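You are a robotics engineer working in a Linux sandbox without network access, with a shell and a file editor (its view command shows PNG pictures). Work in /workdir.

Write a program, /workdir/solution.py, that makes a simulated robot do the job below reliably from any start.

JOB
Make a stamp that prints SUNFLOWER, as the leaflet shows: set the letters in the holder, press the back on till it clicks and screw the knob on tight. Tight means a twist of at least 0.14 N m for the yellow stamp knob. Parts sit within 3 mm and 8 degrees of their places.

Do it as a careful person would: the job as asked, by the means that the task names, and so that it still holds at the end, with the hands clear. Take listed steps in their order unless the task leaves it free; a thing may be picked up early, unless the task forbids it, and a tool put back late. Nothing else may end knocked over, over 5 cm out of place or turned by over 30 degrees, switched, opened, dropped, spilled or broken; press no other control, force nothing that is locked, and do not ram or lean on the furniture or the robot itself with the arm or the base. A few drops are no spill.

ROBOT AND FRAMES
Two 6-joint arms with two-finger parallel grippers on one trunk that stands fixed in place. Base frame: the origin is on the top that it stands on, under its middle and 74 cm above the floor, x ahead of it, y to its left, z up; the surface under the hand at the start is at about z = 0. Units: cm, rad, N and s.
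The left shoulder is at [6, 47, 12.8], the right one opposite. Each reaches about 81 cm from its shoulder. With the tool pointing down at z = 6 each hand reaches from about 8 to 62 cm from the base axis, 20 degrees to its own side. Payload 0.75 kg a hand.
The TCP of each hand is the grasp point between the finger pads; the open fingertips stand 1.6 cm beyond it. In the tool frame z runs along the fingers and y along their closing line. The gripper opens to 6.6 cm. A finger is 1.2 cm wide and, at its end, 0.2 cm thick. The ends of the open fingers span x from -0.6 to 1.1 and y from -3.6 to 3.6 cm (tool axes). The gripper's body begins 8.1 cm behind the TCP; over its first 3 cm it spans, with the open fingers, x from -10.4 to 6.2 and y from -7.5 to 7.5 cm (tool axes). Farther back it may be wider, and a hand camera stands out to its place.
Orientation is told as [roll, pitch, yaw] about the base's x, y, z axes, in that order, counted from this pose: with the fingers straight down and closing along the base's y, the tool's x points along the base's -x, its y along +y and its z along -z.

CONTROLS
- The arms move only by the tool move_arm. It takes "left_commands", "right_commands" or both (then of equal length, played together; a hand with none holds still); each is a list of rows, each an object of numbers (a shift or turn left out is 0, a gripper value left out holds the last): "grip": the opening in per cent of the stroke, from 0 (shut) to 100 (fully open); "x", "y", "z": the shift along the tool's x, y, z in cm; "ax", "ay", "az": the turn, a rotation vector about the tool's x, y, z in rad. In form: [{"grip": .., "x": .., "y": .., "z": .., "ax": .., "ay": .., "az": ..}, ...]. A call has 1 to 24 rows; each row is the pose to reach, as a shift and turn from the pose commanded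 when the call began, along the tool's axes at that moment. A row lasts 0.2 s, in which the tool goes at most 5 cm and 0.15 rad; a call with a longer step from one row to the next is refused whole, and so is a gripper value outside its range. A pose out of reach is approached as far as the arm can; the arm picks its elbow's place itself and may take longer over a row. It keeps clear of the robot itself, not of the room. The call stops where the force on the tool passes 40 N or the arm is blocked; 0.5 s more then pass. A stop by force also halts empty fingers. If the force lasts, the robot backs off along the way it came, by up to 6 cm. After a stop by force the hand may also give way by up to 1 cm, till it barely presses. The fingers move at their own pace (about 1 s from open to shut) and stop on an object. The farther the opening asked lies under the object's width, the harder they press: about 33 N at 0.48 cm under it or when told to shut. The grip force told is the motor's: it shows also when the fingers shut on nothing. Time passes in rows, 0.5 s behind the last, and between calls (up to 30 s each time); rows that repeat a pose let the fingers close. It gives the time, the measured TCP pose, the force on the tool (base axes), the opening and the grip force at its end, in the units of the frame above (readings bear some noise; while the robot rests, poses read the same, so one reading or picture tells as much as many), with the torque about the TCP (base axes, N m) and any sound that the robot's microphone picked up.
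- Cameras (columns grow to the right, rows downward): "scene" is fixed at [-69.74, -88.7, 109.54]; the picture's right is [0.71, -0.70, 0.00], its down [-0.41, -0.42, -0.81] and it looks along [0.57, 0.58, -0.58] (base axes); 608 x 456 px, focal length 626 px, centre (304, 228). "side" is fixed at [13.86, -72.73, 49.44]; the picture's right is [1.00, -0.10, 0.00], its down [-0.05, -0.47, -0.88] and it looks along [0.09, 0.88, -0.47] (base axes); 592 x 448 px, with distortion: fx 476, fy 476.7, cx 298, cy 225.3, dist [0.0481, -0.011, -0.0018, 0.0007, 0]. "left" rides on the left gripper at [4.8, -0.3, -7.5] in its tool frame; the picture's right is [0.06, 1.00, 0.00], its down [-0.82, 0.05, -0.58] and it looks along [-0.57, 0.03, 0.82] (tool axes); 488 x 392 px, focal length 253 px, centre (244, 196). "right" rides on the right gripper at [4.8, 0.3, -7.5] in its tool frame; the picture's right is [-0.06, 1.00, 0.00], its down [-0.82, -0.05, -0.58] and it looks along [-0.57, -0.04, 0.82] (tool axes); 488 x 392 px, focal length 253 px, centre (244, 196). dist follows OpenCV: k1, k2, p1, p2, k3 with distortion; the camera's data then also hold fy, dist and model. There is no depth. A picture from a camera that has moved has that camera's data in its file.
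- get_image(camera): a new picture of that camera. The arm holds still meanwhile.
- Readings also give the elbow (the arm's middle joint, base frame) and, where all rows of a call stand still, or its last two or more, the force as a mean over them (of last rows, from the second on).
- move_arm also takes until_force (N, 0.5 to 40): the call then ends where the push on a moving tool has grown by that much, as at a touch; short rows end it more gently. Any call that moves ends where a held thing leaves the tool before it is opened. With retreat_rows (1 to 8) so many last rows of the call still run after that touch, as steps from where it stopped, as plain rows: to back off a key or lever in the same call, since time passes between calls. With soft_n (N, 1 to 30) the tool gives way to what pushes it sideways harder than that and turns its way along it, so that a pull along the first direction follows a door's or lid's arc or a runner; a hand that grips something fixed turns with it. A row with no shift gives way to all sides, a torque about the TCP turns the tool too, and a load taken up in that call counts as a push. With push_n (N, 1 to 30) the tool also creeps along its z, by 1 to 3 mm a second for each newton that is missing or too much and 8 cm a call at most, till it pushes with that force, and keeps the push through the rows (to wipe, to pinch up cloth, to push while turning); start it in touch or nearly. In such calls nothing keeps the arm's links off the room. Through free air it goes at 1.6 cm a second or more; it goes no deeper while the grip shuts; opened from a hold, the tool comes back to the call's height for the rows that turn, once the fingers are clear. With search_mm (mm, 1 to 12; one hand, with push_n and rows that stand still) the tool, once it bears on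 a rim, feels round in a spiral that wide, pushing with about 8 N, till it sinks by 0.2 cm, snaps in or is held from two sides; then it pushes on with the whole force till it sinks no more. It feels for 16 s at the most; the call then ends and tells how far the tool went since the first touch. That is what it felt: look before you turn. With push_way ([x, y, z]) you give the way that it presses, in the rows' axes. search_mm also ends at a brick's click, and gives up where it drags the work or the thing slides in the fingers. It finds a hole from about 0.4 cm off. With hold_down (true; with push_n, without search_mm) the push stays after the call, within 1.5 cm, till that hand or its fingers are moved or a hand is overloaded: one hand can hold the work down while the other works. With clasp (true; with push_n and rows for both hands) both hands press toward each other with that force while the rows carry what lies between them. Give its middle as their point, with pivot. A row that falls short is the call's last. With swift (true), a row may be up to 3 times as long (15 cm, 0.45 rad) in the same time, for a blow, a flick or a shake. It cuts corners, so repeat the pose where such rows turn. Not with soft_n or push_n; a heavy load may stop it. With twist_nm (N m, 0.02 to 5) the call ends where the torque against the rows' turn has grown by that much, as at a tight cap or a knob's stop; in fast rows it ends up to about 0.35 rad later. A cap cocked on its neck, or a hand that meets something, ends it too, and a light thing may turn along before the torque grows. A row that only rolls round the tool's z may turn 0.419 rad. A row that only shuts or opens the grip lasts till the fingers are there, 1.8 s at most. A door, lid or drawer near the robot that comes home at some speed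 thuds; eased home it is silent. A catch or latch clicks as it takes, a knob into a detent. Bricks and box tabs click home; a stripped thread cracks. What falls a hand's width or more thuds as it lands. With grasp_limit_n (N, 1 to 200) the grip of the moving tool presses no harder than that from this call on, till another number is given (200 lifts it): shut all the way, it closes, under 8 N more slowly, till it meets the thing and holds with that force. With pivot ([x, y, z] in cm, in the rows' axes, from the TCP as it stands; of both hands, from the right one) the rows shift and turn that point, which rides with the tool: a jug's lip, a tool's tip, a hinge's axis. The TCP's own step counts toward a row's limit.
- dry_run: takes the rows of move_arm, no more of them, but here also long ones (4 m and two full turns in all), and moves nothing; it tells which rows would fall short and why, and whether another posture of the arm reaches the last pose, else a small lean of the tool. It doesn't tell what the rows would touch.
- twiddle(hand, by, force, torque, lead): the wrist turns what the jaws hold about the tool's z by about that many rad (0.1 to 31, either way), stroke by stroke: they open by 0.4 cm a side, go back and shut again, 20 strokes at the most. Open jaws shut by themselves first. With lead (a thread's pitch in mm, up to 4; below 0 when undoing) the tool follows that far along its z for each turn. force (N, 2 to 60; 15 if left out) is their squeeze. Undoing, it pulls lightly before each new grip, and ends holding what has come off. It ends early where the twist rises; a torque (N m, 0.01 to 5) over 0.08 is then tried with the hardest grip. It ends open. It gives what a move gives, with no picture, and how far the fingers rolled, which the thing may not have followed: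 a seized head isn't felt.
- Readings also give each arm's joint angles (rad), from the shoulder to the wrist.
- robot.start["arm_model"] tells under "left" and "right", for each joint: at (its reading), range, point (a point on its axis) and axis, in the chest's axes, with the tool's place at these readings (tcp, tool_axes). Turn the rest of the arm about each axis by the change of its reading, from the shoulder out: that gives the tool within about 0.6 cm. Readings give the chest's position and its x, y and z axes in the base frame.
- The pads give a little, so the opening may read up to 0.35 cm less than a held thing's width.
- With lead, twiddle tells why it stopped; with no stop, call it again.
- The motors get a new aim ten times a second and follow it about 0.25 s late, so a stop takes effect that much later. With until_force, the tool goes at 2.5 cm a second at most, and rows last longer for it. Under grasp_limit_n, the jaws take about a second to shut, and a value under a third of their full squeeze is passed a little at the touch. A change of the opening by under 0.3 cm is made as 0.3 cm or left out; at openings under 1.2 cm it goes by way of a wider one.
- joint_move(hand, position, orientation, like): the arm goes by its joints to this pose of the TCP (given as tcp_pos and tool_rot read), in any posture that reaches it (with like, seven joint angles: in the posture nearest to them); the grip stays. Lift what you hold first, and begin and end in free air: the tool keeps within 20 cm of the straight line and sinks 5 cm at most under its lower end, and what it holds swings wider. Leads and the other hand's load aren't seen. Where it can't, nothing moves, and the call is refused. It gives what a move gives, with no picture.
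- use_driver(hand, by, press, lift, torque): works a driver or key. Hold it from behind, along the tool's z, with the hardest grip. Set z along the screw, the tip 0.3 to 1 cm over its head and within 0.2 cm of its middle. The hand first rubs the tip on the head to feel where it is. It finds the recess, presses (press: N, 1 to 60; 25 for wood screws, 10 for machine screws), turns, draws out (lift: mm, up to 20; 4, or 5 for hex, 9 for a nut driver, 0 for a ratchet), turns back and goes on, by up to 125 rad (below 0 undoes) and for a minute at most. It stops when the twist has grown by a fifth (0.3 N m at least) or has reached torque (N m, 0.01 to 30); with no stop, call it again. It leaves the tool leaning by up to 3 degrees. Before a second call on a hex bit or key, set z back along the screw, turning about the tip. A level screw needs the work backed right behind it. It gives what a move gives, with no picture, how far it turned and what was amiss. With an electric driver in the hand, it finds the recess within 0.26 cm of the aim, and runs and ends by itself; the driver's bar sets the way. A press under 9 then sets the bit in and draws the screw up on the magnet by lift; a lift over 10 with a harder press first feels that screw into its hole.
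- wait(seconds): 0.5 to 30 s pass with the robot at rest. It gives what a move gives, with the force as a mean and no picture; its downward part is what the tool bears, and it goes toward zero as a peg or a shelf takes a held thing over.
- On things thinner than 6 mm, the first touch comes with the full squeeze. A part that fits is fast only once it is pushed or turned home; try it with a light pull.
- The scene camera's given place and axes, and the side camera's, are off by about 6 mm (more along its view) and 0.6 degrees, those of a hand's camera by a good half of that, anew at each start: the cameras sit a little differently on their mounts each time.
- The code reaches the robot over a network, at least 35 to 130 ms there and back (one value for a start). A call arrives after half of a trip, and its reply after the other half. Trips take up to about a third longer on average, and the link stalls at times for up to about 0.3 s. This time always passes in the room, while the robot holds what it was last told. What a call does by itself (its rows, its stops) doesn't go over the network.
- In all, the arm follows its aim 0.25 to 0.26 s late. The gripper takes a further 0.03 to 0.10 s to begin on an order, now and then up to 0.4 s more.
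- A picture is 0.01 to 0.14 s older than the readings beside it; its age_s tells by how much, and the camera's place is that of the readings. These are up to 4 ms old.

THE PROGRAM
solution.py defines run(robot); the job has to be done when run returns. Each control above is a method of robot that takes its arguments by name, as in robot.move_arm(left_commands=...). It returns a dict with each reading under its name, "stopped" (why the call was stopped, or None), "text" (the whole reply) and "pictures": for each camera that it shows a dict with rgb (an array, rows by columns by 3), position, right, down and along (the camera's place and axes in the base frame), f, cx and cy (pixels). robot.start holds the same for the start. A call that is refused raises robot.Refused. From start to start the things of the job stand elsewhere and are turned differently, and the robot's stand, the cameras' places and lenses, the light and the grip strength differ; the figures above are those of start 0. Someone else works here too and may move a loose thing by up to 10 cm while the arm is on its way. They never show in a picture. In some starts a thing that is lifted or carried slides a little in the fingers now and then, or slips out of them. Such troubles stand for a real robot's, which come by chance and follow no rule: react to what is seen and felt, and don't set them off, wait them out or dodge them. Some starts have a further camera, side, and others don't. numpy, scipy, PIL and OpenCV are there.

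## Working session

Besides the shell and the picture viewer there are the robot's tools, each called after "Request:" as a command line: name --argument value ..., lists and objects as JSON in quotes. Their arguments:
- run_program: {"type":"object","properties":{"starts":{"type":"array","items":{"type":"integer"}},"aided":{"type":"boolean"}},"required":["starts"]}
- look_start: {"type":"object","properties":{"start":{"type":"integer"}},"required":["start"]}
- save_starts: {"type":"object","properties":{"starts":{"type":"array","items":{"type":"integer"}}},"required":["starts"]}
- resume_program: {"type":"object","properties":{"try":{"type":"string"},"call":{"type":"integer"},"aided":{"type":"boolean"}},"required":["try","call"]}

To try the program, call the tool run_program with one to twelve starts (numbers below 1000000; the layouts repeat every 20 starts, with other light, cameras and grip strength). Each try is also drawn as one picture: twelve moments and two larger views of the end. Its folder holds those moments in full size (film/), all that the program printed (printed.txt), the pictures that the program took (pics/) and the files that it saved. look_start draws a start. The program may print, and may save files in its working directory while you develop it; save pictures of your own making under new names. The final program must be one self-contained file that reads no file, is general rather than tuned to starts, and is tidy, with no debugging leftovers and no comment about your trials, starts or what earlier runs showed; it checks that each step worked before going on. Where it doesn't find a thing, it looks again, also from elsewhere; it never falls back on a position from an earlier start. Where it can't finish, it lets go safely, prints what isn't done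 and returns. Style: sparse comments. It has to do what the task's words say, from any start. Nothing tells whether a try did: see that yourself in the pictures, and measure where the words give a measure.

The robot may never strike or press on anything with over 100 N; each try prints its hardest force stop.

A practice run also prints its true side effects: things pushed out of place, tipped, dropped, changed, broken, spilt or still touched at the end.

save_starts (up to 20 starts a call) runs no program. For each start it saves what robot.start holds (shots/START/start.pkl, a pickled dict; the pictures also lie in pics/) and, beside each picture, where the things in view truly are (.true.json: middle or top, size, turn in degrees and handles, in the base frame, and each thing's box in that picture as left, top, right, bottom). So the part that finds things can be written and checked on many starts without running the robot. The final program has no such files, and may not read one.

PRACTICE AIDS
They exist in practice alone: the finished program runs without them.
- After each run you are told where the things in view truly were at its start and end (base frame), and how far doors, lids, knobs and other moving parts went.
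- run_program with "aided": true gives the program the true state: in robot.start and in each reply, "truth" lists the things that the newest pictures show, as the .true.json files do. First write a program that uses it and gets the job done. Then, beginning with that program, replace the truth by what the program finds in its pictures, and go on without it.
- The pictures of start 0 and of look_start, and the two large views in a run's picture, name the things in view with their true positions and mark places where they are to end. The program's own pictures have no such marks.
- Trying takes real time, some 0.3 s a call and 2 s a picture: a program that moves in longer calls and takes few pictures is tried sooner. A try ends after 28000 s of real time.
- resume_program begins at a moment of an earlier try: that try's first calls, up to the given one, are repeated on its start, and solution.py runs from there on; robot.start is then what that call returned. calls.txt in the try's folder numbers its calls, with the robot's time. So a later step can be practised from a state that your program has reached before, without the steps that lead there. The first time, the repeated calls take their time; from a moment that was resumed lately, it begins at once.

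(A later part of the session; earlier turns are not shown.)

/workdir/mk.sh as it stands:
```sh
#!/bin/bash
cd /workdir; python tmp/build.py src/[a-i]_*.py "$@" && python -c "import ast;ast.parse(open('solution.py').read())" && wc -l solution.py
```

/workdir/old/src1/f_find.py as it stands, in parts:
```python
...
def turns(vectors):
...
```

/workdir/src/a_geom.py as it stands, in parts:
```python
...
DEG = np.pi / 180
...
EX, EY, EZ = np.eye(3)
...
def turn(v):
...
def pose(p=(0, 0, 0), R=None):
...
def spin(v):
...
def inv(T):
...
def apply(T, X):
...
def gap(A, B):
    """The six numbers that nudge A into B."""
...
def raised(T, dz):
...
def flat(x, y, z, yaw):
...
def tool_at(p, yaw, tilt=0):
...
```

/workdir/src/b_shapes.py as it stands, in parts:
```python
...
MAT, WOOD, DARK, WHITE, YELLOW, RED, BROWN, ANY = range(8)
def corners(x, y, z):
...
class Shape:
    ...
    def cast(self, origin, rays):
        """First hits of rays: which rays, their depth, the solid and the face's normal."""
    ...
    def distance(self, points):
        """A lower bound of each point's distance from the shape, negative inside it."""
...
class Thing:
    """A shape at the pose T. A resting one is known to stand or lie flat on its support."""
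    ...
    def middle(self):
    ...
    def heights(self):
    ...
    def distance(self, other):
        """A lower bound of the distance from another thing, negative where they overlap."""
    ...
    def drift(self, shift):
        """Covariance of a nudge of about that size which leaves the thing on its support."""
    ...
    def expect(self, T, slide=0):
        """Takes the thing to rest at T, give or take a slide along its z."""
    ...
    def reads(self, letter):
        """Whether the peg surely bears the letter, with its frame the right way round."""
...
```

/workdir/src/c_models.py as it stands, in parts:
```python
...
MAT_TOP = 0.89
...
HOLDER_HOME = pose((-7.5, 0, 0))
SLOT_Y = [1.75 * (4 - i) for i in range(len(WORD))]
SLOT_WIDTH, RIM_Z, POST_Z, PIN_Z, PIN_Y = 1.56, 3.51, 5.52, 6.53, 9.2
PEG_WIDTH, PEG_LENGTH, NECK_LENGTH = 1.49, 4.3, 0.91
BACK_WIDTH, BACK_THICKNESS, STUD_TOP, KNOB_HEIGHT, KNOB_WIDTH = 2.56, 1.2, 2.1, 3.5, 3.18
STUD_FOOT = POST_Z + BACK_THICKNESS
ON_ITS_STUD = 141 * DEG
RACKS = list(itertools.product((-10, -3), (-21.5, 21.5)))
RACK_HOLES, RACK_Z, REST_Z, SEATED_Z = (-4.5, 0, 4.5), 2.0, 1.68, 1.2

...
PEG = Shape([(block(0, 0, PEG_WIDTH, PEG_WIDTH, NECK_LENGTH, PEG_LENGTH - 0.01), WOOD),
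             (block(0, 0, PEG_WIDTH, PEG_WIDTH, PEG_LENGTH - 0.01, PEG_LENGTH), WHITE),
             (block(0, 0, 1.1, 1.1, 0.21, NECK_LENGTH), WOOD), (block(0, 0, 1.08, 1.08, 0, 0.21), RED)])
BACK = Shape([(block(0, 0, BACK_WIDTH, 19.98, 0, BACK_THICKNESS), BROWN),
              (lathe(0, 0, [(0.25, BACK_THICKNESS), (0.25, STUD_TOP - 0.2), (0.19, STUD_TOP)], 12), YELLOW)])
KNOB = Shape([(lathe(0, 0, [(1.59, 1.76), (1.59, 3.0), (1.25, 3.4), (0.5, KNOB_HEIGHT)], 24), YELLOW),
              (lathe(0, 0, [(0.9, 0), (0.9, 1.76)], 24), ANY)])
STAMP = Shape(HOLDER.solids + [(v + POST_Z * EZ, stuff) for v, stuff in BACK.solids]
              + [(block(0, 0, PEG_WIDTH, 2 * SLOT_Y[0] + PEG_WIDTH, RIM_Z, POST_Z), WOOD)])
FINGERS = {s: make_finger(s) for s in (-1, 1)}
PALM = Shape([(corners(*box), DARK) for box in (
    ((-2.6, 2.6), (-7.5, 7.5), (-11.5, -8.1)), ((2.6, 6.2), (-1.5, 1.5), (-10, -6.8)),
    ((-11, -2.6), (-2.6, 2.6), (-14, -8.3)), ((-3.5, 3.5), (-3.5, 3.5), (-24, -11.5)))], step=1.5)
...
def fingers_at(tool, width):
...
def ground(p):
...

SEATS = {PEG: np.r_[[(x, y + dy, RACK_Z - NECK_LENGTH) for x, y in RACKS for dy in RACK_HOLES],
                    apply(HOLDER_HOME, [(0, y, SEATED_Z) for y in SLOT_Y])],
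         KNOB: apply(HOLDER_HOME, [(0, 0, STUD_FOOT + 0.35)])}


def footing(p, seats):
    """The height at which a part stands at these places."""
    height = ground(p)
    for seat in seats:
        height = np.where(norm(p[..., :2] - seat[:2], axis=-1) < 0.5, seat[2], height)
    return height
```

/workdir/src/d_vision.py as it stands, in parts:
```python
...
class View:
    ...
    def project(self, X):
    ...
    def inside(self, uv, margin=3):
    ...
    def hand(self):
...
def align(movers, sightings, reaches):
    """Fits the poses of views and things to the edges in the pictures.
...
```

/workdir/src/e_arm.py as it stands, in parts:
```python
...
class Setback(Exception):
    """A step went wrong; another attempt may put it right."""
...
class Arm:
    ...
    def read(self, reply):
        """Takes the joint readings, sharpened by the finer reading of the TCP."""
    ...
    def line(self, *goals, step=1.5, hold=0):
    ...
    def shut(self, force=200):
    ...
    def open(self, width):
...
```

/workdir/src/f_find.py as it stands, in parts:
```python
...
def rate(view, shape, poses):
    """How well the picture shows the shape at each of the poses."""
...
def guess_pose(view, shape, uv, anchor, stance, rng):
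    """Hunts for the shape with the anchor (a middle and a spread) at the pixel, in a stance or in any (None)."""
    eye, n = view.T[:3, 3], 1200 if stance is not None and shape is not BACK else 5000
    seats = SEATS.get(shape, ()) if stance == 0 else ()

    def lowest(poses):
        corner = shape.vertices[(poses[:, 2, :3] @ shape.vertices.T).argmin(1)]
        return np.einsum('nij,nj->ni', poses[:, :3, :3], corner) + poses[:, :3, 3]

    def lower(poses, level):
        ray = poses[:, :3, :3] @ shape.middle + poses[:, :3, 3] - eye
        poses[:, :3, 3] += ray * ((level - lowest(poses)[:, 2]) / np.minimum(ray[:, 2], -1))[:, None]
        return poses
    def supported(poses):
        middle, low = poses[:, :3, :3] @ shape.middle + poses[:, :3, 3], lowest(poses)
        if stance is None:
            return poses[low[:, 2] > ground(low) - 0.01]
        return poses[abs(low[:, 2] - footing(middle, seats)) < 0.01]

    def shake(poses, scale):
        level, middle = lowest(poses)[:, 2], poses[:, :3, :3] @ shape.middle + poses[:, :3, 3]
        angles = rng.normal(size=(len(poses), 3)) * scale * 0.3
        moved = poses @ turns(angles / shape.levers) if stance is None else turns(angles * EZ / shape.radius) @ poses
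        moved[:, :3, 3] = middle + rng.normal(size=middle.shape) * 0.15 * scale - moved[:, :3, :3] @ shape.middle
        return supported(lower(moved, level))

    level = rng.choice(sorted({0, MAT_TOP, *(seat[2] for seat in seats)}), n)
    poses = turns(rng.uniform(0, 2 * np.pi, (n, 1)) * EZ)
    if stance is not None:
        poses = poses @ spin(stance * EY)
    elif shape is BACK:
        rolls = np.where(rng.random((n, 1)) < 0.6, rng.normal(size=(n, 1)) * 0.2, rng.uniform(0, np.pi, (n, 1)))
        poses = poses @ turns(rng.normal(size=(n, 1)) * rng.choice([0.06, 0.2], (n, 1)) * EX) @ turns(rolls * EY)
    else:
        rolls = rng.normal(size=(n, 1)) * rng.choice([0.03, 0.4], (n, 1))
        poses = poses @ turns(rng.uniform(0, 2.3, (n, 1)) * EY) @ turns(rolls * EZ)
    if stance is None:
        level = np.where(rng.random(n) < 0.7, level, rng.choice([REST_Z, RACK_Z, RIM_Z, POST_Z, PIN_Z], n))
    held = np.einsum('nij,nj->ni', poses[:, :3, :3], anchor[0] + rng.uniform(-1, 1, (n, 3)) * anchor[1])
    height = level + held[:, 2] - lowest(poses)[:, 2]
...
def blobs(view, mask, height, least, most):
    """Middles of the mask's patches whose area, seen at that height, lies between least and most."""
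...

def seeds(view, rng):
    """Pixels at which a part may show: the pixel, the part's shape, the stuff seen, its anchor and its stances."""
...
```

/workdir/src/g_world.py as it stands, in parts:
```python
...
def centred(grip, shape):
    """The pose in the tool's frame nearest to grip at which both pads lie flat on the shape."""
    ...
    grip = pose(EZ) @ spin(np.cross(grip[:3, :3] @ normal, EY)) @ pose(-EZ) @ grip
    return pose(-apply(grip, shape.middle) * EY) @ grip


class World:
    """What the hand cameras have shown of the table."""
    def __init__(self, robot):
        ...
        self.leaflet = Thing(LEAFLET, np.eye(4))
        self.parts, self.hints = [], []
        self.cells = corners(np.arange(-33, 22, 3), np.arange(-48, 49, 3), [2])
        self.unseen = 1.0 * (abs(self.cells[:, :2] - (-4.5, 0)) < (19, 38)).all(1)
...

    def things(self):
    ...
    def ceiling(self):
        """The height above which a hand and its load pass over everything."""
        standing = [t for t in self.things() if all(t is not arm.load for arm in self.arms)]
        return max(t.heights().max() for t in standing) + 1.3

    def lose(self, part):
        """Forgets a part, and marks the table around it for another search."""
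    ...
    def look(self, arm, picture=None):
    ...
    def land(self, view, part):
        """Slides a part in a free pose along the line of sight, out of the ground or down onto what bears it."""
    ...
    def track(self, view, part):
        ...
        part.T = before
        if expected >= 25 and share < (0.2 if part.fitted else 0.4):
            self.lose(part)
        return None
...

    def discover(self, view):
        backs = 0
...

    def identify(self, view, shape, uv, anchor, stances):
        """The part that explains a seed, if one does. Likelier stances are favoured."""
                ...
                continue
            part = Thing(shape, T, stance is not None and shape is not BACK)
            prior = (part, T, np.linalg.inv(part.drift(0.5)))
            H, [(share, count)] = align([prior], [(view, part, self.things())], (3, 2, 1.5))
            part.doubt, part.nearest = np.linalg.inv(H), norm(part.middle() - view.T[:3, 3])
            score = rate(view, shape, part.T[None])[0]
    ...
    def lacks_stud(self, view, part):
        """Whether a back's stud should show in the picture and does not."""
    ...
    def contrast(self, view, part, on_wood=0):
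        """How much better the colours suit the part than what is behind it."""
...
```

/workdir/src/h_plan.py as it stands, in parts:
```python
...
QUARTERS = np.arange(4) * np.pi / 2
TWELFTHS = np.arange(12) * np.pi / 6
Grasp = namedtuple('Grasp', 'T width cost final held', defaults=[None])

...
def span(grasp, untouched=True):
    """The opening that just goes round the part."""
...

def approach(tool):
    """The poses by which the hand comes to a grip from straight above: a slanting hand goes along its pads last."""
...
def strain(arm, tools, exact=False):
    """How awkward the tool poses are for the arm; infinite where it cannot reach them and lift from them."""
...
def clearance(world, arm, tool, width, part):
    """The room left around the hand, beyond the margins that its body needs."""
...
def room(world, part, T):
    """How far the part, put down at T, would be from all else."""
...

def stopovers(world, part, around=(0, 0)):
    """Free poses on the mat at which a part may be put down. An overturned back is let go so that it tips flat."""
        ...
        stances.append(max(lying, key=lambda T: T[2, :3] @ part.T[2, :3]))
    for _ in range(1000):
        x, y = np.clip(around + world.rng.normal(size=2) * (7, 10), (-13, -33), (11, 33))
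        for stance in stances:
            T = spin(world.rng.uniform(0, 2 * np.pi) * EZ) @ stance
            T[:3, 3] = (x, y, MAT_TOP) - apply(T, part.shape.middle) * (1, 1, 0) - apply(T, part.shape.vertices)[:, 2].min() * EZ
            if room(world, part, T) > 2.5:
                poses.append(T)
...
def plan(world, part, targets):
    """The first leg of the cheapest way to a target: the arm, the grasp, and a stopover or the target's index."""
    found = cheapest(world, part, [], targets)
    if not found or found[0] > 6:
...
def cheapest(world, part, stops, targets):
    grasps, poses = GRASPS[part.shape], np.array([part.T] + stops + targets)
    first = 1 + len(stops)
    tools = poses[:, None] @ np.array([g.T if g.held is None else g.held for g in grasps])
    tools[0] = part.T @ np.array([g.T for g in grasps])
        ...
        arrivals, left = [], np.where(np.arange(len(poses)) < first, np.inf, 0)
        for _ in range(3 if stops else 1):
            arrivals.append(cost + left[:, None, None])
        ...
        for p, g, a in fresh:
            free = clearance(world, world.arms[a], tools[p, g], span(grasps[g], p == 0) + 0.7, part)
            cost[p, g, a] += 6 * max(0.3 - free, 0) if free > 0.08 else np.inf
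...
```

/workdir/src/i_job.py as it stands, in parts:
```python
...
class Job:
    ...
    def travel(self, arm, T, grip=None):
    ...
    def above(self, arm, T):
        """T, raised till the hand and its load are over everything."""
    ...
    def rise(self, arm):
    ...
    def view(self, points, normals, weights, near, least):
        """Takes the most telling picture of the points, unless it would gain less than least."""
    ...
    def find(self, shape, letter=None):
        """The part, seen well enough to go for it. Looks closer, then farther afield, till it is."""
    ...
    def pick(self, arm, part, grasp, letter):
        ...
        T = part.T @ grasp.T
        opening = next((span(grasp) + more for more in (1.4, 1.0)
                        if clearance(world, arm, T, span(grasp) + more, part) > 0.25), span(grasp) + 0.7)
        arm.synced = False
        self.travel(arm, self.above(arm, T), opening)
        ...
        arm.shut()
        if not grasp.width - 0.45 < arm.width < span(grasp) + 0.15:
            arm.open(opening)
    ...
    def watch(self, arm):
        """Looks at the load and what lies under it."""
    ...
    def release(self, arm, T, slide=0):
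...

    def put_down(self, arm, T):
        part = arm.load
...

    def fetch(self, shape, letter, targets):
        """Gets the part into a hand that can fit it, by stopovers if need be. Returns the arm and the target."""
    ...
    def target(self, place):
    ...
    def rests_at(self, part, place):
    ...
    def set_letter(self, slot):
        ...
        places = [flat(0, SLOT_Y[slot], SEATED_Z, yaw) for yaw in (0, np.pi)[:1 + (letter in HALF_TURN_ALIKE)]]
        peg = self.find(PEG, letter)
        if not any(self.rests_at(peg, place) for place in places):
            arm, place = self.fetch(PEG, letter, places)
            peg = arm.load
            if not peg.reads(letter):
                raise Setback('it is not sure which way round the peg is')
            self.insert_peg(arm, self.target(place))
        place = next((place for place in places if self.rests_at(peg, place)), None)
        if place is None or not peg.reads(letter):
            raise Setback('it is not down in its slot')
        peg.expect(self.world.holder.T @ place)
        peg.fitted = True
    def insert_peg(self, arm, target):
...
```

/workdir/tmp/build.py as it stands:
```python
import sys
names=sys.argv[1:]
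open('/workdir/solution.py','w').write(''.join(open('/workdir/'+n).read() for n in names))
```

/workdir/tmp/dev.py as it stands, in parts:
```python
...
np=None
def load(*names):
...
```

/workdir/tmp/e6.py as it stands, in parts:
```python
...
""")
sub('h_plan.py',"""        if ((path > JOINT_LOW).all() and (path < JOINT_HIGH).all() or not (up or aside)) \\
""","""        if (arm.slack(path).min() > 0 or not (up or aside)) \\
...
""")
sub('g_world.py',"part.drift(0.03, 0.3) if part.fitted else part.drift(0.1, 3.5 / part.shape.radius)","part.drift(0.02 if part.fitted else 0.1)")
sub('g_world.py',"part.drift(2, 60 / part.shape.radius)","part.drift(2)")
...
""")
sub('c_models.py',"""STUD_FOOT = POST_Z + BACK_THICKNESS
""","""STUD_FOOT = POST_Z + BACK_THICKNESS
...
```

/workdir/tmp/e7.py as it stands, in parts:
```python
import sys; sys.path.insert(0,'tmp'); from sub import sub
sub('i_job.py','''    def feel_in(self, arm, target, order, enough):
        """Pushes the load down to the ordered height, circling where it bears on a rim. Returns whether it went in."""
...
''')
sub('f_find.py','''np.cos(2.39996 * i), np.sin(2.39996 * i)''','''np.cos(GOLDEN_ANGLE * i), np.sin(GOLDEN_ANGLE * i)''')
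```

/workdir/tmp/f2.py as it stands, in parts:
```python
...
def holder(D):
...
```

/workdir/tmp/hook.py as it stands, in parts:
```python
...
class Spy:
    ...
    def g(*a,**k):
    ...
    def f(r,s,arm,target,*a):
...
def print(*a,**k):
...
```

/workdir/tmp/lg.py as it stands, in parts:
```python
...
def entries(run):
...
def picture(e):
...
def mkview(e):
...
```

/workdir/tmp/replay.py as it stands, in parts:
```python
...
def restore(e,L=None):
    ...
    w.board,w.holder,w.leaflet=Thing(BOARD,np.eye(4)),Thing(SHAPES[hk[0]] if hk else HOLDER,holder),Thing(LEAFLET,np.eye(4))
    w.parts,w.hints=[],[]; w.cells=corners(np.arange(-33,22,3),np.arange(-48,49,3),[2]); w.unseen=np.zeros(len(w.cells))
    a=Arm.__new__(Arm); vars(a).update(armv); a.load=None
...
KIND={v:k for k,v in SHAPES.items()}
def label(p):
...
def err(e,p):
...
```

View /workdir/tmp/a.png

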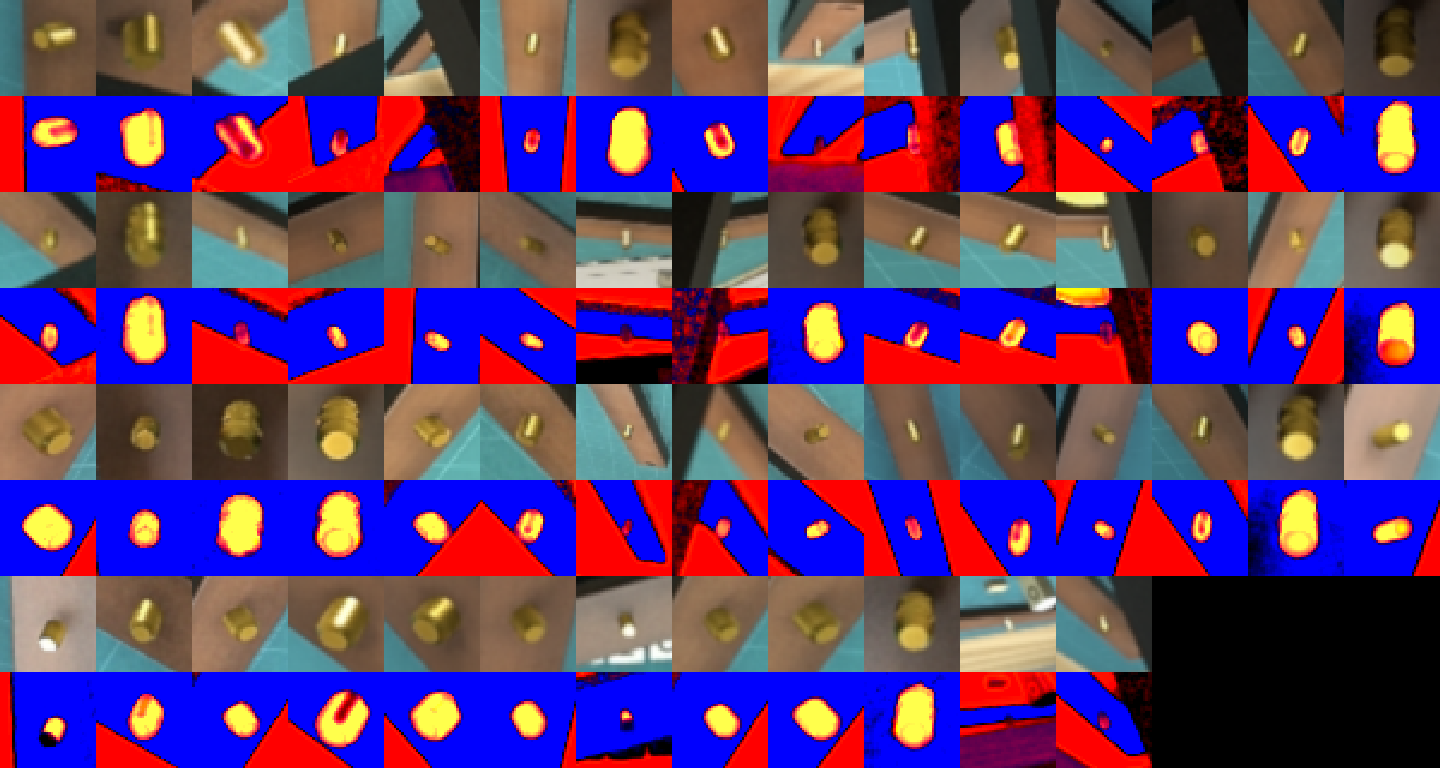

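```bash
cd /workdir; cp -r src old/src_025; cat > tmp/e8.py <<'E'
import sys; sys.path.insert(0,'tmp'); from sub import sub
def cut(f,a,b,new):
    s=open('src/'+f).read(); i=s.index(a); j=s.index(b,i) if b else len(s); open('src/'+f,'w').write(s[:i]+new+s[j:])
# ---- models
sub('c_models.py','RACK_HOLES, RACK_Z, REST_Z, SEATED_Z = (-4.5, 0, 4.5), 2.0, 1.68, 1.2','RACK_HOLES, RACK_Z, REST_Z, SEATED_Z, LEDGE_Z = (-4.5, 0, 4.5), 2.0, 1.68, 1.2, 2.05')
cut('c_models.py','SEATS = {PEG',None,'''SEATS = {PEG: np.r_[[(x, y + dy, RACK_Z - NECK_LENGTH) for x, y in RACKS for dy in RACK_HOLES],
                    apply(HOLDER_HOME, corners([0], SLOT_Y, (SEATED_Z, LEDGE_Z)))],
         KNOB: apply(HOLDER_HOME, [(0, 0, STUD_FOOT + 0.35)]),
         BACK: np.r_[apply(HOLDER_HOME, [(0, 0, POST_Z + 0.1)]), [(3, 4, REST_Z)]]}


def stands(middles, levels, seats):
    """Whether parts with these middles and lowest levels stand on free ground or in one of the seats."""
    seated = (norm(middles[:, None, :2] - seats[:, :2], axis=2) < 0.7) & (abs(levels[:, None] - seats[:, 2]) < 0.01)
    beside = (abs(middles - HOLDER_HOME[:3, 3])[:, :2] > (1.7, 10.4)).any(1)
    return seated.any(1) | beside & (abs(levels - ground(middles)) < 0.01)
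''')
# ---- find
sub('f_find.py',"    seats = SEATS.get(shape, ()) if stance == 0 else ()\n","    seats = SEATS[shape] if stance == 0 else np.zeros((0, 3))\n")
sub('f_find.py',"poses[abs(low[:, 2] - footing(middle, seats)) < 0.01]","poses[stands(middle, low[:, 2], seats)]")
sub('f_find.py',"level = rng.choice(sorted({0, MAT_TOP, *(seat[2] for seat in seats)}), n)","level = rng.choice(sorted({0, MAT_TOP, *seats[:, 2]}), n)")
sub('f_find.py',"rng.uniform(0, np.pi, (n, 1)))\n        poses = poses @ turns(rng.normal","rng.uniform(0, 2.6, (n, 1)))\n        poses = poses @ turns(rng.normal")
cut('f_find.py','def seeds(',None,'''def morph(mask, step, size):
    return cv2.morphologyEx(np.uint8(mask), step, np.ones((size, size))) > 0


def seeds(view, expected, free, rng):
    """Pixels at which a part may show, each with the shape, an anchor on it and its stances.

    expected is the stuff that each pixel should show; free tells where no known part does.
    """
    red, green, blue = view.colour.transpose(2, 0, 1)
    brown = view.suits[..., BROWN] > 0.8
    white = morph((abs(red - blue) < 0.19) & (abs(red - green) < 0.11) & (green > 4.6), cv2.MORPH_CLOSE, 3)
    for uv in blobs(view, morph(white & free, cv2.MORPH_OPEN, 3), 5, 0.7, 5.5):
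        yield uv, PEG, ((0, 0, PEG_LENGTH), (0.3, 0.3, 0)), (0, np.pi / 2, None)
    for uv in blobs(view, (green - blue > 0.75) & free, 3.5, 2, 20):
        yield uv, KNOB, ((0, 0, 2.6), (0.6, 0.6, 0.6)), (0, np.pi / 2, np.pi, None)
    brass = (green - blue - 1.3 * (red - green) > 0.15) & (red - green > -0.05) & (red - blue > 0.15)
    amid_brown = cv2.blur(np.float32(brown & (free | (expected == WHITE) | (expected == BROWN))), (25, 25)) > 0.25
    for uv in blobs(view, morph(brass, cv2.MORPH_CLOSE, 3), 3, 0.08, 1.2):
        at = int(uv[1]), int(uv[0])
        if amid_brown[at] and (free[at] or expected[at] in (WHITE, BROWN)):
            yield uv, BACK, ((0, 0, 1.7), (0.15, 0.15, 0.25)), (0, None, np.pi / 2)
    rows, columns = np.nonzero(morph(brown & free & (expected != BROWN), cv2.MORPH_ERODE, 7))
    for i in rng.permutation(len(rows))[:25]:
        uv = np.array([columns[i], rows[i]], float)
        yield uv, BACK, ((0, 0, 0.7), (1.1, 9.5, 0.4)), (0, None, np.pi / 2, ON_ITS_STUD)
    redness = red - green
    rubber = (redness > 0.3) & (redness > cv2.blur(redness, (13, 13)) + 0.12)
    for uv in blobs(view, rubber & free & ~morph(expected == BROWN, cv2.MORPH_DILATE, 5), 1.5, 0.04, 2):
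        yield uv, PEG, ((0, 0, 0.1), (0.5, 0.5, 0.1)), (np.pi / 2, 0, np.pi, None)
    wood = (view.suits[..., WOOD] > 0.7) & ~brown & (green - blue < 0.75) & np.isin(expected, (MAT, DARK))
    for uv in blobs(view, morph(wood & free, cv2.MORPH_OPEN, 5), 3, 1.2, 12):
        yield uv, PEG, ((0, 0, 2.5), (0.5, 0.5, 1.3)), (np.pi / 2, 0, None)
''')
# ---- world
sub('g_world.py',"    return pose(-apply(grip, shape.middle) * EY) @ grip","    return pose(-apply(grip, shape.centres[0] if shape is BACK else shape.middle) * EY) @ grip")
sub('g_world.py',"        self.parts, self.hints = [], []\n","        self.parts, self.hints, self.fallen = [], [], None\n")
sub('g_world.py','''        """The height above which a hand and its load pass over everything."""''','''        """The height above which a hand and its load pass over everything, also a fallen part not seen since."""''')
sub('g_world.py',"for t in standing) + 1.3\n","for t in standing) + (4 if self.fallen else 1.3)\n")
sub('g_world.py','''        if expected >= 25 and share < (0.2 if part.fitted else 0.4):
''','''        if expected >= 25 and (share < 0.2 and self.contrast(view, part) < -0.4 if part.fitted else share < 0.4):
''')
cut('g_world.py','    def discover(self','    def identify(','''    def chart(self, view):
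        """Per pixel: the stuff that it should show, and whether an unknown part may show there."""
        u, v = np.meshgrid(*(np.arange(1, n, 3) for n in view.size))
        _, which, stuff, _ = view.cast(np.c_[u.ravel(), v.ravel()], self.things() + [self.leaflet])
        stuff, free = (cv2.resize(np.uint8(a).reshape(u.shape), view.size.tolist(), interpolation=cv2.INTER_NEAREST)
                       for a in (stuff, (which == 0) | (which == 1) & (stuff != ANY)))
        for back in (part for part in self.parts if part.shape is BACK):
            uv, depth = view.project(apply(back.T, 1.7 * EZ))
            cv2.circle(stuff, uv.astype(int).tolist(), int(0.6 * view.f / max(depth, 5)), YELLOW, -1)
        return stuff, morph(free & (stuff != YELLOW), cv2.MORPH_ERODE, 3)

    def discover(self, view):
        known, tries = list(self.parts), Counter()
        for uv, shape, anchor, stances in seeds(view, *self.chart(view), self.rng):
            around = uv + 1.5 * corners((-1, 0, 1), (-1, 0, 1), [0])[:, :2]
            twins = [part for part in self.parts if part.shape is shape and shape is not PEG]
            if ((view.cast(around, [part for part in self.parts if part not in known])[1] >= 0).any()
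                    or any(arm.load in twins for arm in self.arms)
                    or shape is BACK and (tries[anchor] >= 2 or self.holder.shape is STAMP)):
                continue
            tries[anchor] += 1
            part = self.identify(view, shape, uv, anchor, stances)
            if part:
                self.parts = [p for p in self.parts if p not in twins] + [part]
                self.land(view, part)
                if self.fallen is shape:
                    self.fallen = None

''')
sub('g_world.py','''            part = Thing(shape, T, stance is not None and shape is not BACK)
''','''            part = Thing(shape, T, stance is not None and shape is not BACK)
            if shape is PEG and part.distance(self.holder) < 0.1:
                part.resting = False
''')
# ---- plan
cut('h_plan.py',"Grasp = namedtuple",'def approach(','''Grasp = namedtuple('Grasp', 'T span held width cost final')


def make_grasp(shape, T, cost, final=False):
    """A grip with the tool near T in the shape's frame: the tool's pose and the shape's width between the pads,
    both before and after the fingers shut. With a final grip the part can be fitted."""
    def extent(tool):
        x, y, z = apply(inv(tool), shape.points).T
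        y = y[(z < 1.7) & (abs(x - 0.3) < 1.4 - 0.3 * z)]
        return (y.min(), y.max()) if len(y) else (0, 0)

    held = inv(centred(inv(T), shape))
    return Grasp(T @ pose(np.mean(extent(T)) * EY), np.ptp(extent(T)), held, np.ptp(extent(held)), cost, final)


def usual_grasps():
    def at(z, yaw, tilt, depth, aside=-0.3):
        return tool_at(z * EZ, yaw, tilt * DEG) @ pose((aside, 0, depth - 1.6))

    tilts, across = range(-135, 136, 15), QUARTERS[1::2]
    pegs = [(at(3.35 if abs(tilt) < 60 else 3, yaw, tilt, depth), 0.5 - depth, yaw in across and -30 <= tilt <= 15)
            for yaw, tilt, depth in itertools.product(QUARTERS, tilts, (0.5, 0.25, 0))]
    pegs += [(flat(0, 0, PEG_LENGTH / 2, yaw) @ spin(np.pi / 2 * EX) @ at(0, flip, 0, 0.45), 2)
             for yaw, flip in itertools.product(QUARTERS, (0, np.pi))]
    backs = [(pose(y * EY) @ at(0.3, yaw, tilt, depth), abs(y) + 20 * depth ** 2, y == 0 and abs(tilt) < 20)
             for yaw, tilt, depth, y in itertools.product(across, range(-30, 31, 15), (0, -0.15, -0.35), (0, -2, 2))]
    backs += [(pose((0, y, BACK_THICKNESS / 2)) @ spin((side + askew) * DEG * EY) @ at(0, yaw, tilt, 0), abs(askew) / 8)
              for side, askew, yaw, tilt, y in itertools.product((-90, 90), (0, -25, 25), across, (-30, -15, 0), (-3, 3))]
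    knobs = [(at(2.4, yaw, tilt, depth, 0), 1.1 - depth, tilt == 0)
             for yaw, tilt, depth in itertools.product(TWELFTHS, tilts, (1.1, 0.6))]
    return {shape: [make_grasp(shape, *row) for row in rows]
            for shape, rows in ((PEG, pegs), (BACK, backs), (KNOB, knobs))}


GRASPS = usual_grasps()
HAND_POINTS = np.vstack([f.vertices + (0, s * 1.5, 0) for s, f in FINGERS.items()] + [PALM.vertices])


def spare_grasps(world, part):
    """Grips that are shifted and askew at random, and have room where a hemmed-in part lies."""
    rng, found = world.rng, []
    usual = [g for g in GRASPS[part.shape] if (part.T @ g.T)[2, 2] < -0.5]
    chances = np.array([g.width for g in usual]) ** 2
    slide = {PEG: -1.7 * EZ, BACK: rng.choice((-4, 4)) * EY, KNOB: 0 * EZ}[part.shape]
    for i in rng.choice(len(usual), 3000, p=chances / chances.sum()) if usual else ():
        askew = (rng.normal(size=3) * (12, 15, 12)).clip(-25, 25) * DEG
        T = pose(slide * rng.random()) @ usual[i].T @ pose(EZ, turn(askew)) @ pose(rng.uniform(-0.25, 0.25, 3) - EZ)
        grasp = make_grasp(part.shape, T, 1 + 5 * norm(askew[::2]))
        tool = part.T @ grasp.T
        if abs(grasp.width - usual[i].width) < 0.1 and any(
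                np.isfinite(strain(arm, tool[None])[0]) and clearance(world, arm, tool, grasp.span + 0.7, part) > 0.1
                for arm in world.arms):
            found.append(grasp)
            if len(found) == 40:
                break
    return found


''')
cut('h_plan.py','def stopovers(','    for _ in range(1000)','''def stances(part):
    """How a part may be put down from where it is. An overturned back is let go so that it tips flat."""
    if part.T[2, 2] > 0.85:
        return [np.eye(4)]
    lying = ([spin(roll * DEG * EY) for roll in (-45, 45)] if part.shape is BACK
             else [spin(np.pi / 2 * EY) @ spin(roll * EZ) for roll in QUARTERS])
    return [np.eye(4), max(lying, key=lambda T: T[2, :3] @ part.T[2, :3])]


def stopovers(world, part, ways, around=(0, 0)):
    """Free poses on the mat at which a part may be put down, turned in one of the ways."""
    poses = []
''')
sub('h_plan.py',"        for stance in stances:\n            T = spin(world.rng.uniform(0, 2 * np.pi) * EZ) @ stance\n            T[:3, 3] = (x, y, MAT_TOP) - apply(T, part.shape.middle) * (1, 1, 0) - apply(T, part.shape.vertices)[:, 2].min() * EZ\n",
"        for way in ways:\n            T = spin(world.rng.uniform(0, 2 * np.pi) * EZ) @ way\n            foot = np.r_[apply(T, part.shape.middle)[:2], apply(T, part.shape.vertices)[:, 2].min()]\n            T = pose((x, y, MAT_TOP) - foot) @ T\n")
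cut('h_plan.py','    found = cheapest(world, part, [], targets)','    first = 1 + len(stops)','''    grasps = GRASPS[part.shape]
    found = cheapest(world, part, grasps, [], targets)
    if not found or found[0] > 6:
        stops = stopovers(world, part, stances(part))
        found = (cheapest(world, part, grasps, stops, targets) or found
                 or cheapest(world, part, grasps + spare_grasps(world, part), stops, targets))
    return found and found[1:]


def cheapest(world, part, grasps, stops, targets):
    poses = np.array([part.T] + stops + targets)
''')
sub('h_plan.py',"np.array([g.T if g.held is None else g.held for g in grasps])","np.array([g.held for g in grasps])")
sub('h_plan.py',"for _ in range(3 if stops else 1):","for _ in range(4 if stops else 1):")
sub('h_plan.py',"span(grasps[g], p == 0) + 0.7, part)","(grasps[g].width if p else grasps[g].span) + 0.7, part)")
# ---- job
sub('i_job.py','''        opening = next((span(grasp) + more for more in (1.4, 1.0)
                        if clearance(world, arm, T, span(grasp) + more, part) > 0.25), span(grasp) + 0.7)
''','''        opening = grasp.span + next((more for more in (1.4, 1.0)
                                     if clearance(world, arm, T, grasp.span + more, part) > 0.25), 0.7)
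''')
sub('i_job.py',"arm.width < span(grasp) + 0.15","arm.width < grasp.span + 0.15")
cut('i_job.py','    def put_down(','    def fetch(','''    def letting_go(self, arm, T):
        """The tool's pose for putting the load down at T, and the room around the hand there."""
        tool, opening = T @ inv(arm.grip), arm.width + 0.9
        tool = raised(tool, max(MAT_TOP + 0.1 - min(f.heights().min() for f in fingers_at(tool, opening)), 0))
        return tool, clearance(self.world, arm, tool, opening, arm.load)

    def put_down(self, arm, T):
        self.travel(arm, self.above(arm, T @ inv(arm.grip)))
        self.watch(arm)
        tool, free = self.letting_go(arm, T)
        if room(self.world, arm.load, T) < 0.8 or free < 0:
            raise Setback('the place to put it down is not free')
        arm.line(raised(tool, 0.6), step=1.2)
        self.watch(arm)
        arm.line(raised(self.letting_go(arm, T)[0], -0.08), step=0.25, hold=1)
        self.release(arm, T)

    def recover(self):
        """Leaves both hands empty and clear of the table, and looks for what has fallen."""
        world = self.world
        for arm in world.arms:
            part = arm.load
            if part:
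                arm.shut()
                part.T = arm.tool() @ arm.grip
                if arm.width < 0.8:
                    world.lose(part)
                    arm.load, world.fallen = None, part.shape
            self.rise(arm)
            if arm.load:
                self.watch(arm)
                self.put_down(arm, self.nearest_stop(arm))
            elif part:
                self.view(corners((-3, 0, 3), (-3, 0, 3), [3]) + part.middle() * (1, 1, 0), EZ, np.ones(9), 22, 0)

    def nearest_stop(self, arm):
        """A place for the load: a proper one if the hand can get there, else one for it as it is held."""
        part, here = arm.load, arm.tool()
        for ways in (stances(part), [pose(R=part.T[:3, :3])]):
            stops = np.array(stopovers(self.world, part, ways, here[:2, 3]))
            tools = stops @ inv(arm.grip)
            cost = strain(arm, tools) + norm(tools[:, :3, 3] - here[:3, 3], axis=1) / 10 + 3 * (stops[:, 2, 2] < 0.9)
            for i in np.argsort(cost)[:np.isfinite(cost).sum()]:
                tool, free = self.letting_go(arm, stops[i])
                if free > 0.05 and tool[2, 3] - tools[i, 2, 3] < 1:
                    return stops[i]
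        raise Setback('there is no place to put it down')

''')
cut('i_job.py','        peg = self.find(PEG, letter)\n        if not any(','        peg.expect(self.world.holder.T @ place)','''        arm, place = self.fetch(PEG, letter, places)
        peg = arm.load
        if not peg.reads(letter):
            raise Setback('it is not sure which way round the peg is')
        self.insert_peg(arm, self.target(place))
        if not (self.rests_at(peg, place) and peg.reads(letter)):
            raise Setback('it is not down in its slot')
''')
E
python tmp/e8.py; sed -i 's/w.parts,w.hints=\[\],\[\];/w.parts,w.hints,w.fallen=[],[],None;/' tmp/replay.py; ./mk.sh; cd tmp; python - <<'E'
from lg import *
for s in (PEG,BACK,KNOB): print(len(GRASPS[s]),Counter((round(g.span,2),round(g.width,2),g.final) for g in GRASPS[s]), max(norm(gap(g.T,g.held)) for g in GRASPS[s] if g.final))
E
```

```text
2000 solution.py
236 Counter({(np.float64(1.49), np.float64(1.49), False): 204, (np.float64(1.49), np.float64(1.49), True): 24, (np.float64(4.3), np.float64(4.3), False): 8}) 9.155133597044475e-16
162 Counter({(np.float64(2.56), np.float64(2.56), False): 72, (np.float64(1.09), np.float64(1.2), False): 48, (np.float64(1.2), np.float64(1.2), False): 24, (np.float64(2.56), np.float64(2.56), True): 18}) 4.47545209131181e-16
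456 Counter({(np.float64(3.18), np.float64(3.18), False): 432, (np.float64(3.18), np.float64(3.18), True): 24}) 1.1102230246251565e-16
```

```bash
cd /workdir; cat > tmp/e9.py <<'E'
import sys; sys.path.insert(0,'tmp'); from sub import sub
sub('h_plan.py','''    def extent(tool):
        x, y, z = apply(inv(tool), shape.points).T
''','''    body = np.vstack([shape.points * scale for k in (1, 0.7, 0.4, 0.1) for scale in ((k, 1, 1), (1, k, 1))])

    def extent(tool):
        x, y, z = apply(inv(tool), body).T
''')
E
python tmp/e9.py; ./mk.sh; cat > tmp/rb.py <<'E'
# rediscovery benchmark: remove one part from the state and see whether the look finds it again
from replay import *
import time
def truthof(e,want): return next((np.array(v['centre'])-e['B'] for n,v in e['truth'].items() if f'letter {want.lower()} ' in n or want in ('back','knob') and want in n),None)
def trial(e,want):
    w,a=restore(e); c=truthof(e,want); kind=want if len(want)>1 else 'peg'
    if c is None or a.load and KIND[a.load.shape]==kind and norm(a.load.middle()-c)<9 and (kind!='peg' or label(a.load)==want): return None
    v=mkview(e); uv,d=v.project(c)
    if d<1 or not v.inside(uv,10) or v.cast(uv[None],v.hand())[1][0]>=0: return None
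    w.parts=[p for p in w.parts if p is a.load or not(KIND[p.shape]==kind and norm(p.middle()-c)<(1.45 if kind=='peg' else 99))]; old=list(w.parts)
    t=time.process_time(); w.look(a,picture(e)); t=time.process_time()-t
    new=[p for p in w.parts if p not in old]; hit=[p for p in new if KIND[p.shape]==kind and norm(p.middle()-c)<2.5]
    ghosts=[f'GHOST {label(p)}{p.middle().round(1)}' for p in new if err(e,p)>1.2 and p not in hit]
    return norm(c-v.T[:3,3]),(f"{label(hit[0])}{'' if hit[0].resting else '~'}/{10*norm(hit[0].middle()-c):.0f}"+(f'u{hit[0].T[2,2]:.1f}' if hit[0].T[2,2]<.9 else '') if hit else '-'),ghosts,t
if __name__=='__main__':
    for spec in sys.argv[1:]:
        run,want,a,b,*mx=spec.split(':'); L=entries(run); out=[]
        for i in range(int(a),min(int(b),len(L))):
            r=trial(L[i],want)
            if r: out.append(f'{i}({r[0]:.0f}):{r[1]}'+''.join(r[2]))
            if len(out)>=int(mx[0] if mx else 14): break
        print(spec,*out,flush=True)
E
cd tmp; python rb.py 025_start57:back:118:166 025_start57:back:168:400 025_start52:back:134:147 025_start41:back:0:80 023_start33:back:95:120 & python rb.py 025_start45:S:8:100 025_start45:U:24:100  025_start45:R:184:320 025_start56:O:64:200 025_start56:F:36:100 025_start56:E:147:157; wait
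```

```text
2002 solution.py
025_start45:S:8:100 8(43):- 9(20):- 12(27):- 13(13):S~/3 14(20):- 15(23):S~/7 23(11):- 24(21):U~/18 25(40):- 30(35):- 40(21):- 41(19):- 42(20):-GHOST s?[-11.4  12.    3. ] 48(10):-
025_start57:back:118:166 118(21):back~/3 119(20):- 120(15):- 121(20):- 122(24):- 123(19):- 124(25):- 125(26):- 126(11):- 127(11):- 129(12):- 132(10):- 134(13):- 137(12):-
025_start45:U:24:100 24(21):U~/4 25(39):- 30(34):- 40(19):-GHOST r?[-10.9   8.3   3.2] 41(18):- 42(19):-GHOST f?[-11.9   9.    3.2] 46(15):U~/2 47(12):U~/2 48(11):U~/3 49(12):U~/0 50(29):- 51(28):- 53(19):U~/2 54(21):U~/3
025_start57:back:168:400 173(55):- 177(19):- 182(23):- 185(29):- 186(21):back~/3 188(23):- 194(15):- 203(21):- 207(28):- 213(24):- 214(42):- 220(17):- 222(18):- 224(37):-
025_start45:R:184:320 184(20):- 185(20):R~/3 187(28):- 189(12):R~/1 193(31):- 195(25):- 198(24):R~/6 208(19):- 209(20):R~/2 212(14):R~/2 213(17):R~/3 225(24):R~/3 226(14):- 227(14):R~/2
025_start56:O:64:200 64(22):o?~/10 65(23):o?~/2 66(22):o?~/2 67(15):O~/2 68(18):d?~/3 72(15):o?~/1 73(25):o?~/4 74(30):- 78(20):u?~/4 85(29):- 89(31):- 94(23):O~/1 103(31):- 108(28):-
025_start52:back:134:147 134(21):back~/2 135(16):- 136(16):- 137(15):back~/4 138(16):back~/2 139(15):back~/2 140(15):back~/3 141(14):back~/4 142(15):back~/1 143(15):-GHOST back[ 3.2 -1.8  2. ] 144(15):- 145(15):- 146(16):back~/1
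025_start56:F:36:100 36(27):s?/3u-0.0 37(21):- 41(15):s?/1u0.0 42(18):F/1u-0.0 43(20):s?/2u-0.0 44(19):s?/1u-0.0 45(26):s?/1u0.0 46(24):- 47(27):- 48(18):f?/1u0.0 49(16):f?/1u0.0 50(14):f?/1u0.0 51(21):e?/1u0.0 52(16):f?/1u-0.0
025_start56:E:147:157 147(23):e?~/16 148(21):E~/3 149(13):E~/1 150(10):- 151(14):- 152(14):E~/1 153(14):E~/3 155(16):E~/3 156(14):-
025_start41:back:0:80 0(30):- 6(22):back~/0 7(21):back~/2 8(20):- 9(21):back~/4 10(23):back~/2 11(27):- 19(56):- 37(25):back~/1 38(24):back~/6u0.8 44(22):back~/1 46(26):back~/1 56(27):- 57(26):-GHOST s?[ 5.  13.3  1.6]
023_start33:back:95:120 95(10):back~/5 97(24):back~/2u-0.8 98(16):back~/1u-0.8 99(16):back~/1u-0.8 100(11):back~/2u-0.8 104(16):back~/1u0.0 105(26):back~/6u0.1 107(23):back~/13u-0.8 110(16):- 111(48):- 116(25):back~/2u-0.1
```

```bash
cd /workdir; cat > tmp/why.py <<'E'
from rb import *
np.set_printoptions(precision=1,suppress=True,linewidth=200)
G=globals()
C=[None]
_id=World.identify
def identify(self,view,shape,uv,anchor,stances):
    c=C[0]; d=norm(uv-view.project(c)[0])*view.project(c)[1]/view.f
    if KIND[shape]==C[1] and d<(11 if shape is BACK else 3.5):
        print('  seed',uv,anchor[0])
        st=self.rng.bit_generator.state
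        for stance in stances:
            T=guess_pose(view,shape,uv,anchor,stance,self.rng)
            if T is None: print('     ',stance,None); continue
            part=Thing(shape,T,stance is not None and shape is not BACK); e0=norm(part.middle()-c)
            if shape is PEG and part.distance(self.holder)<.1: part.resting=False
            H,[(share,count)]=align([(part,T,np.linalg.inv(part.drift(0.5)))],[(view,part,self.things())],(3,2,1.5)); part.nearest=norm(part.middle()-view.T[:3,3])
            print('     ',stance and round(stance,1),f'err {10*e0:.0f}>{10*norm(part.middle()-c):.0f} up{part.T[2,2]:.2f} share {share:.2f}/{count:.0f} score {rate(view,shape,part.T[None])[0]:.0f} apart {min(part.distance(t) for t in self.things()):.2f} con {self.contrast(view,part):.2f}/{self.contrast(view,part,.5):.2f} stud {self.lacks_stud(view,part)}')
        self.rng.bit_generator.state=st
    return _id(self,view,shape,uv,anchor,stances)
World.identify=identify
run,want=sys.argv[1:3]; L=entries(run)
for i in map(int,sys.argv[3:]):
    C[:]=truthof(L[i],want),want if len(want)>1 else 'peg'; print('LOOK',i); print('  =>',trial(L[i],want))
E
cd tmp; python why.py 025_start57 back 119 121 126 177 2>&1 | cut -c1-150;  python why.py 025_start52 back 135 143 | cut -c1-150
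```

```text
LOOK 119
  seed [179.2 102.7] (0, 0, 1.7)
      0 None
      None err 85>85 up0.99 share 0.08/6 score 9 apart 0.03 con 0.21/0.11 stud True
      1.6 err 114>114 up-0.00 share 0.05/4 score -0 apart -0.64 con -0.41/-0.52 stud False
  seed [205.7 221.1] (0, 0, 1.7)
      0 err 1>1 up1.00 share 0.91/142 score 26 apart -0.54 con 0.81/0.78 stud False
      None err 3>2 up1.00 share 0.89/139 score 26 apart -0.54 con 0.77/0.76 stud False
      1.6 err 50>49 up-0.01 share 0.25/13 score 2 apart -0.58 con 0.00/0.12 stud False
  seed [213. 234.] (0, 0, 0.7)
      0 err 1>1 up1.00 share 0.90/141 score 26 apart -0.54 con 0.83/0.81 stud False
      None err 24>23 up0.95 share 0.64/74 score 21 apart -0.73 con 0.61/0.60 stud True
      1.6 err 130>130 up0.00 share 0.43/22 score 8 apart -0.48 con -0.19/0.01 stud False
      2.5 err 53>52 up-0.78 share 0.43/40 score 15 apart -0.58 con 0.99/0.99 stud False
  seed [221. 250.] (0, 0, 0.7)
      0 err 1>1 up1.00 share 0.91/142 score 26 apart -0.54 con 0.83/0.80 stud False
      None err 1>1 up1.00 share 0.90/143 score 24 apart -0.53 con 0.81/0.80 stud False
      1.6 err 140>140 up-0.08 share 0.59/38 score 9 apart -0.36 con -0.00/0.01 stud False
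      2.5 err 52>51 up-0.79 share 0.46/41 score 14 apart -0.51 con 1.00/0.99 stud False
  => (np.float64(20.352798267656084), '-', [], 4.58027412)
LOOK 121
  seed [174. 144.] (0, 0, 1.7)
      0 None
      None err 111>111 up-0.90 share 0.07/3 score 9 apart -0.49 con 0.25/0.18 stud False
      1.6 err 106>106 up0.00 share 0.03/1 score -0 apart -0.59 con 0.02/-0.15 stud False
  seed [358. 133.] (0, 0, 0.7)
      0 err 2>1 up1.00 share 0.93/56 score 23 apart -0.50 con 0.62/0.61 stud True
      None err 16>17 up1.00 share 0.91/89 score 21 apart -0.76 con 0.58/0.55 stud True
      1.6 err 49>49 up0.01 share 0.62/36 score 9 apart -0.62 con 0.30/0.19 stud False
      2.5 err 52>52 up-0.77 share 0.24/27 score 8 apart -0.64 con 0.96/0.99 stud False
  seed [307. 124.] (0, 0, 0.7)
      0 err 1>1 up1.00 share 0.97/61 score 16 apart -0.49 con 0.61/0.67 stud True
      None err 22>22 up0.99 share 0.95/72 score 23 apart -0.67 con 0.48/0.41 stud True
      1.6 err 49>49 up0.01 share 0.62/36 score 9 apart -0.62 con 0.09/0.29 stud False
      2.5 err 71>71 up-0.77 share 0.15/16 score 5 apart -0.59 con 0.96/0.98 stud False
  => (np.float64(19.805684818695106), '-', [], 3.416584000000001)
LOOK 126
  seed [298.2  69.1] (0, 0, 1.7)
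      0 err 1>1 up1.00 share 0.73/69 score 10 apart -0.58 con 0.77/0.74 stud False
      None err 48>47 up0.96 share 0.67/26 score 9 apart -0.42 con 0.77/0.80 stud False
      1.5707963267948966 None
  seed [276.4 158.6] (0, 0, 1.7)
      0 err 93>93 up1.00 share 0.12/7 score -1 apart -0.37 con 0.00/-0.28 stud False
      None err 98>99 up-0.02 share 0.39/25 score 9 apart -0.71 con 0.10/0.03 stud False
      1.6 err 94>95 up0.00 share 0.07/6 score -2 apart -0.56 con 0.14/-0.02 stud False
  seed [293. 114.] (0, 0, 0.7)
      0 err 1>1 up1.00 share 0.77/74 score 9 apart -0.57 con 0.77/0.76 stud False
      None err 72>74 up0.99 share 0.54/32 score 7 apart -0.59 con 0.08/-0.03 stud True
      1.6 err 120>120 up0.00 share 0.35/23 score 4 apart -0.70 con -0.08/-0.16 stud False
      2.5 err 116>116 up-0.80 share 0.34/34 score 9 apart -0.45 con 0.74/0.30 stud False
  seed [322. 131.] (0, 0, 0.7)
      0 err 1>1 up1.00 share 0.78/72 score 10 apart -0.60 con 0.75/0.76 stud False
      None err 10>7 up0.95 share 0.41/50 score 8 apart -0.59 con 0.63/0.63 stud False
      1.6 err 50>50 up0.00 share 0.49/24 score 7 apart -0.65 con -0.19/-0.11 stud False
      2.5 err 138>138 up-0.78 share 0.32/14 score 6 apart -0.67 con 0.26/0.29 stud False
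  => (np.float64(11.056323724329738), '-', [], 3.783701583000001)
LOOK 177
  seed [191.6 151.9] (0, 0, 1.7)
      0 err 44>44 up1.00 share 0.49/37 score 11 apart -0.58 con 0.88/0.90 stud False
      None err 4>2 up0.96 share 0.84/152 score 25 apart -0.20 con 0.87/0.85 stud False
      1.6 err 42>42 up0.00 share 0.01/1 score 14 apart -0.70 con 0.91/0.84 stud False
  seed [138.  54.] (0, 0, 0.7)
      0 err 44>44 up1.00 share 0.25/17 score 14 apart -0.39 con 0.73/0.77 stud False
      None err 24>25 up0.97 share 0.46/69 score 18 apart -0.85 con 0.71/0.67 stud True
      1.6 err 42>42 up-0.00 share 0.81/39 score 14 apart -0.77 con 0.46/0.42 stud False
      2.5 err 45>44 up-0.70 share 0.63/71 score 17 apart -0.57 con 0.90/0.89 stud False
  seed [198. 169.] (0, 0, 0.7)
      0 err 48>48 up1.00 share 0.46/39 score 13 apart -0.59 con 0.66/0.63 stud True
      None err 19>15 up0.95 share 0.57/86 score 18 apart -0.72 con 0.90/0.89 stud False
      1.6 err 42>42 up0.00 share 0.81/39 score 14 apart -0.77 con 0.37/0.45 stud False
      2.5 err 45>44 up-0.70 share 0.62/69 score 17 apart -0.58 con 0.90/0.86 stud False
  => (np.float64(18.71963407801148), '-', [], 4.124258953)
LOOK 135
  seed [236.7  79.9] (0, 0, 1.7)
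      0 err 2>7 up1.00 share 0.92/95 score 15 apart -0.48 con 0.75/0.78 stud False
      None err 6>6 up1.00 share 0.89/91 score 11 apart -0.58 con 0.90/0.87 stud False
      1.6 err 7>7 up-0.00 share 0.45/43 score 8 apart -0.19 con 0.38/0.25 stud False
  seed [260. 125.] (0, 0, 0.7)
      0 err 1>5 up1.00 share 0.97/97 score 16 apart -0.52 con 0.89/0.89 stud False
      None err 29>27 up1.00 share 0.82/89 score 15 apart -0.60 con 0.71/0.72 stud True
      1.6 err 7>8 up-0.00 share 0.53/52 score 9 apart -0.58 con 0.36/0.24 stud False
      2.5 err 49>50 up-0.70 share 0.72/109 score 15 apart -0.38 con 1.00/0.99 stud False
  seed [295. 169.] (0, 0, 0.7)
      0 err 9>7 up1.00 share 0.93/95 score 15 apart -0.60 con 0.91/0.92 stud False
      None err 6>6 up1.00 share 0.98/97 score 17 apart -0.55 con 0.90/0.91 stud False
      1.6 err 53>53 up0.00 share 0.42/49 score 10 apart -0.57 con -0.44/-0.05 stud True
      2.5 err 14>17 up-0.71 share 0.76/102 score 13 apart -0.44 con 1.00/1.00 stud False
  => (np.float64(15.52039417108077), '-', [], 5.485189069)
LOOK 143
  seed [335.4  68.9] (0, 0, 1.7)
      0 err 10>5 up1.00 share 0.95/97 score 10 apart -0.38 con 0.78/0.81 stud False
      None err 9>8 up0.99 share 0.63/31 score 10 apart -0.60 con 0.91/0.89 stud False
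      1.6 err 8>8 up0.03 share 0.33/32 score 5 apart -0.09 con 0.75/0.76 stud False
  seed [265.1 222.3] (0, 0, 1.7)
      0 err 212>211 up1.00 share 0.12/5 score -5 apart -0.06 con -0.58/-0.49 stud False
      None err 215>215 up-0.70 share 0.34/10 score 8 apart -0.64 con -0.13/-0.07 stud False
      1.6 err 227>226 up-0.00 share 0.23/10 score 2 apart -0.44 con -0.30/-0.23 stud False
  seed [347.   3.] (0, 0, 0.7)
      0 err 75>75 up1.00 share 0.94/90 score 11 apart -0.39 con 0.51/0.47 stud False
      None err 8>7 up0.99 share 0.52/34 score 10 apart -0.59 con 0.90/0.84 stud False
      1.6 err 25>25 up0.05 share 0.32/32 score 9 apart -0.00 con -0.75/-0.76 stud False
      2.5 err 69>69 up-0.80 share 0.43/39 score 10 apart -0.38 con 0.85/0.72 stud False
  => (np.float64(14.632436222940322), '-', ['GHOST back[ 3.2 -1.8  2. ]'], 3.8209846370000005)
```

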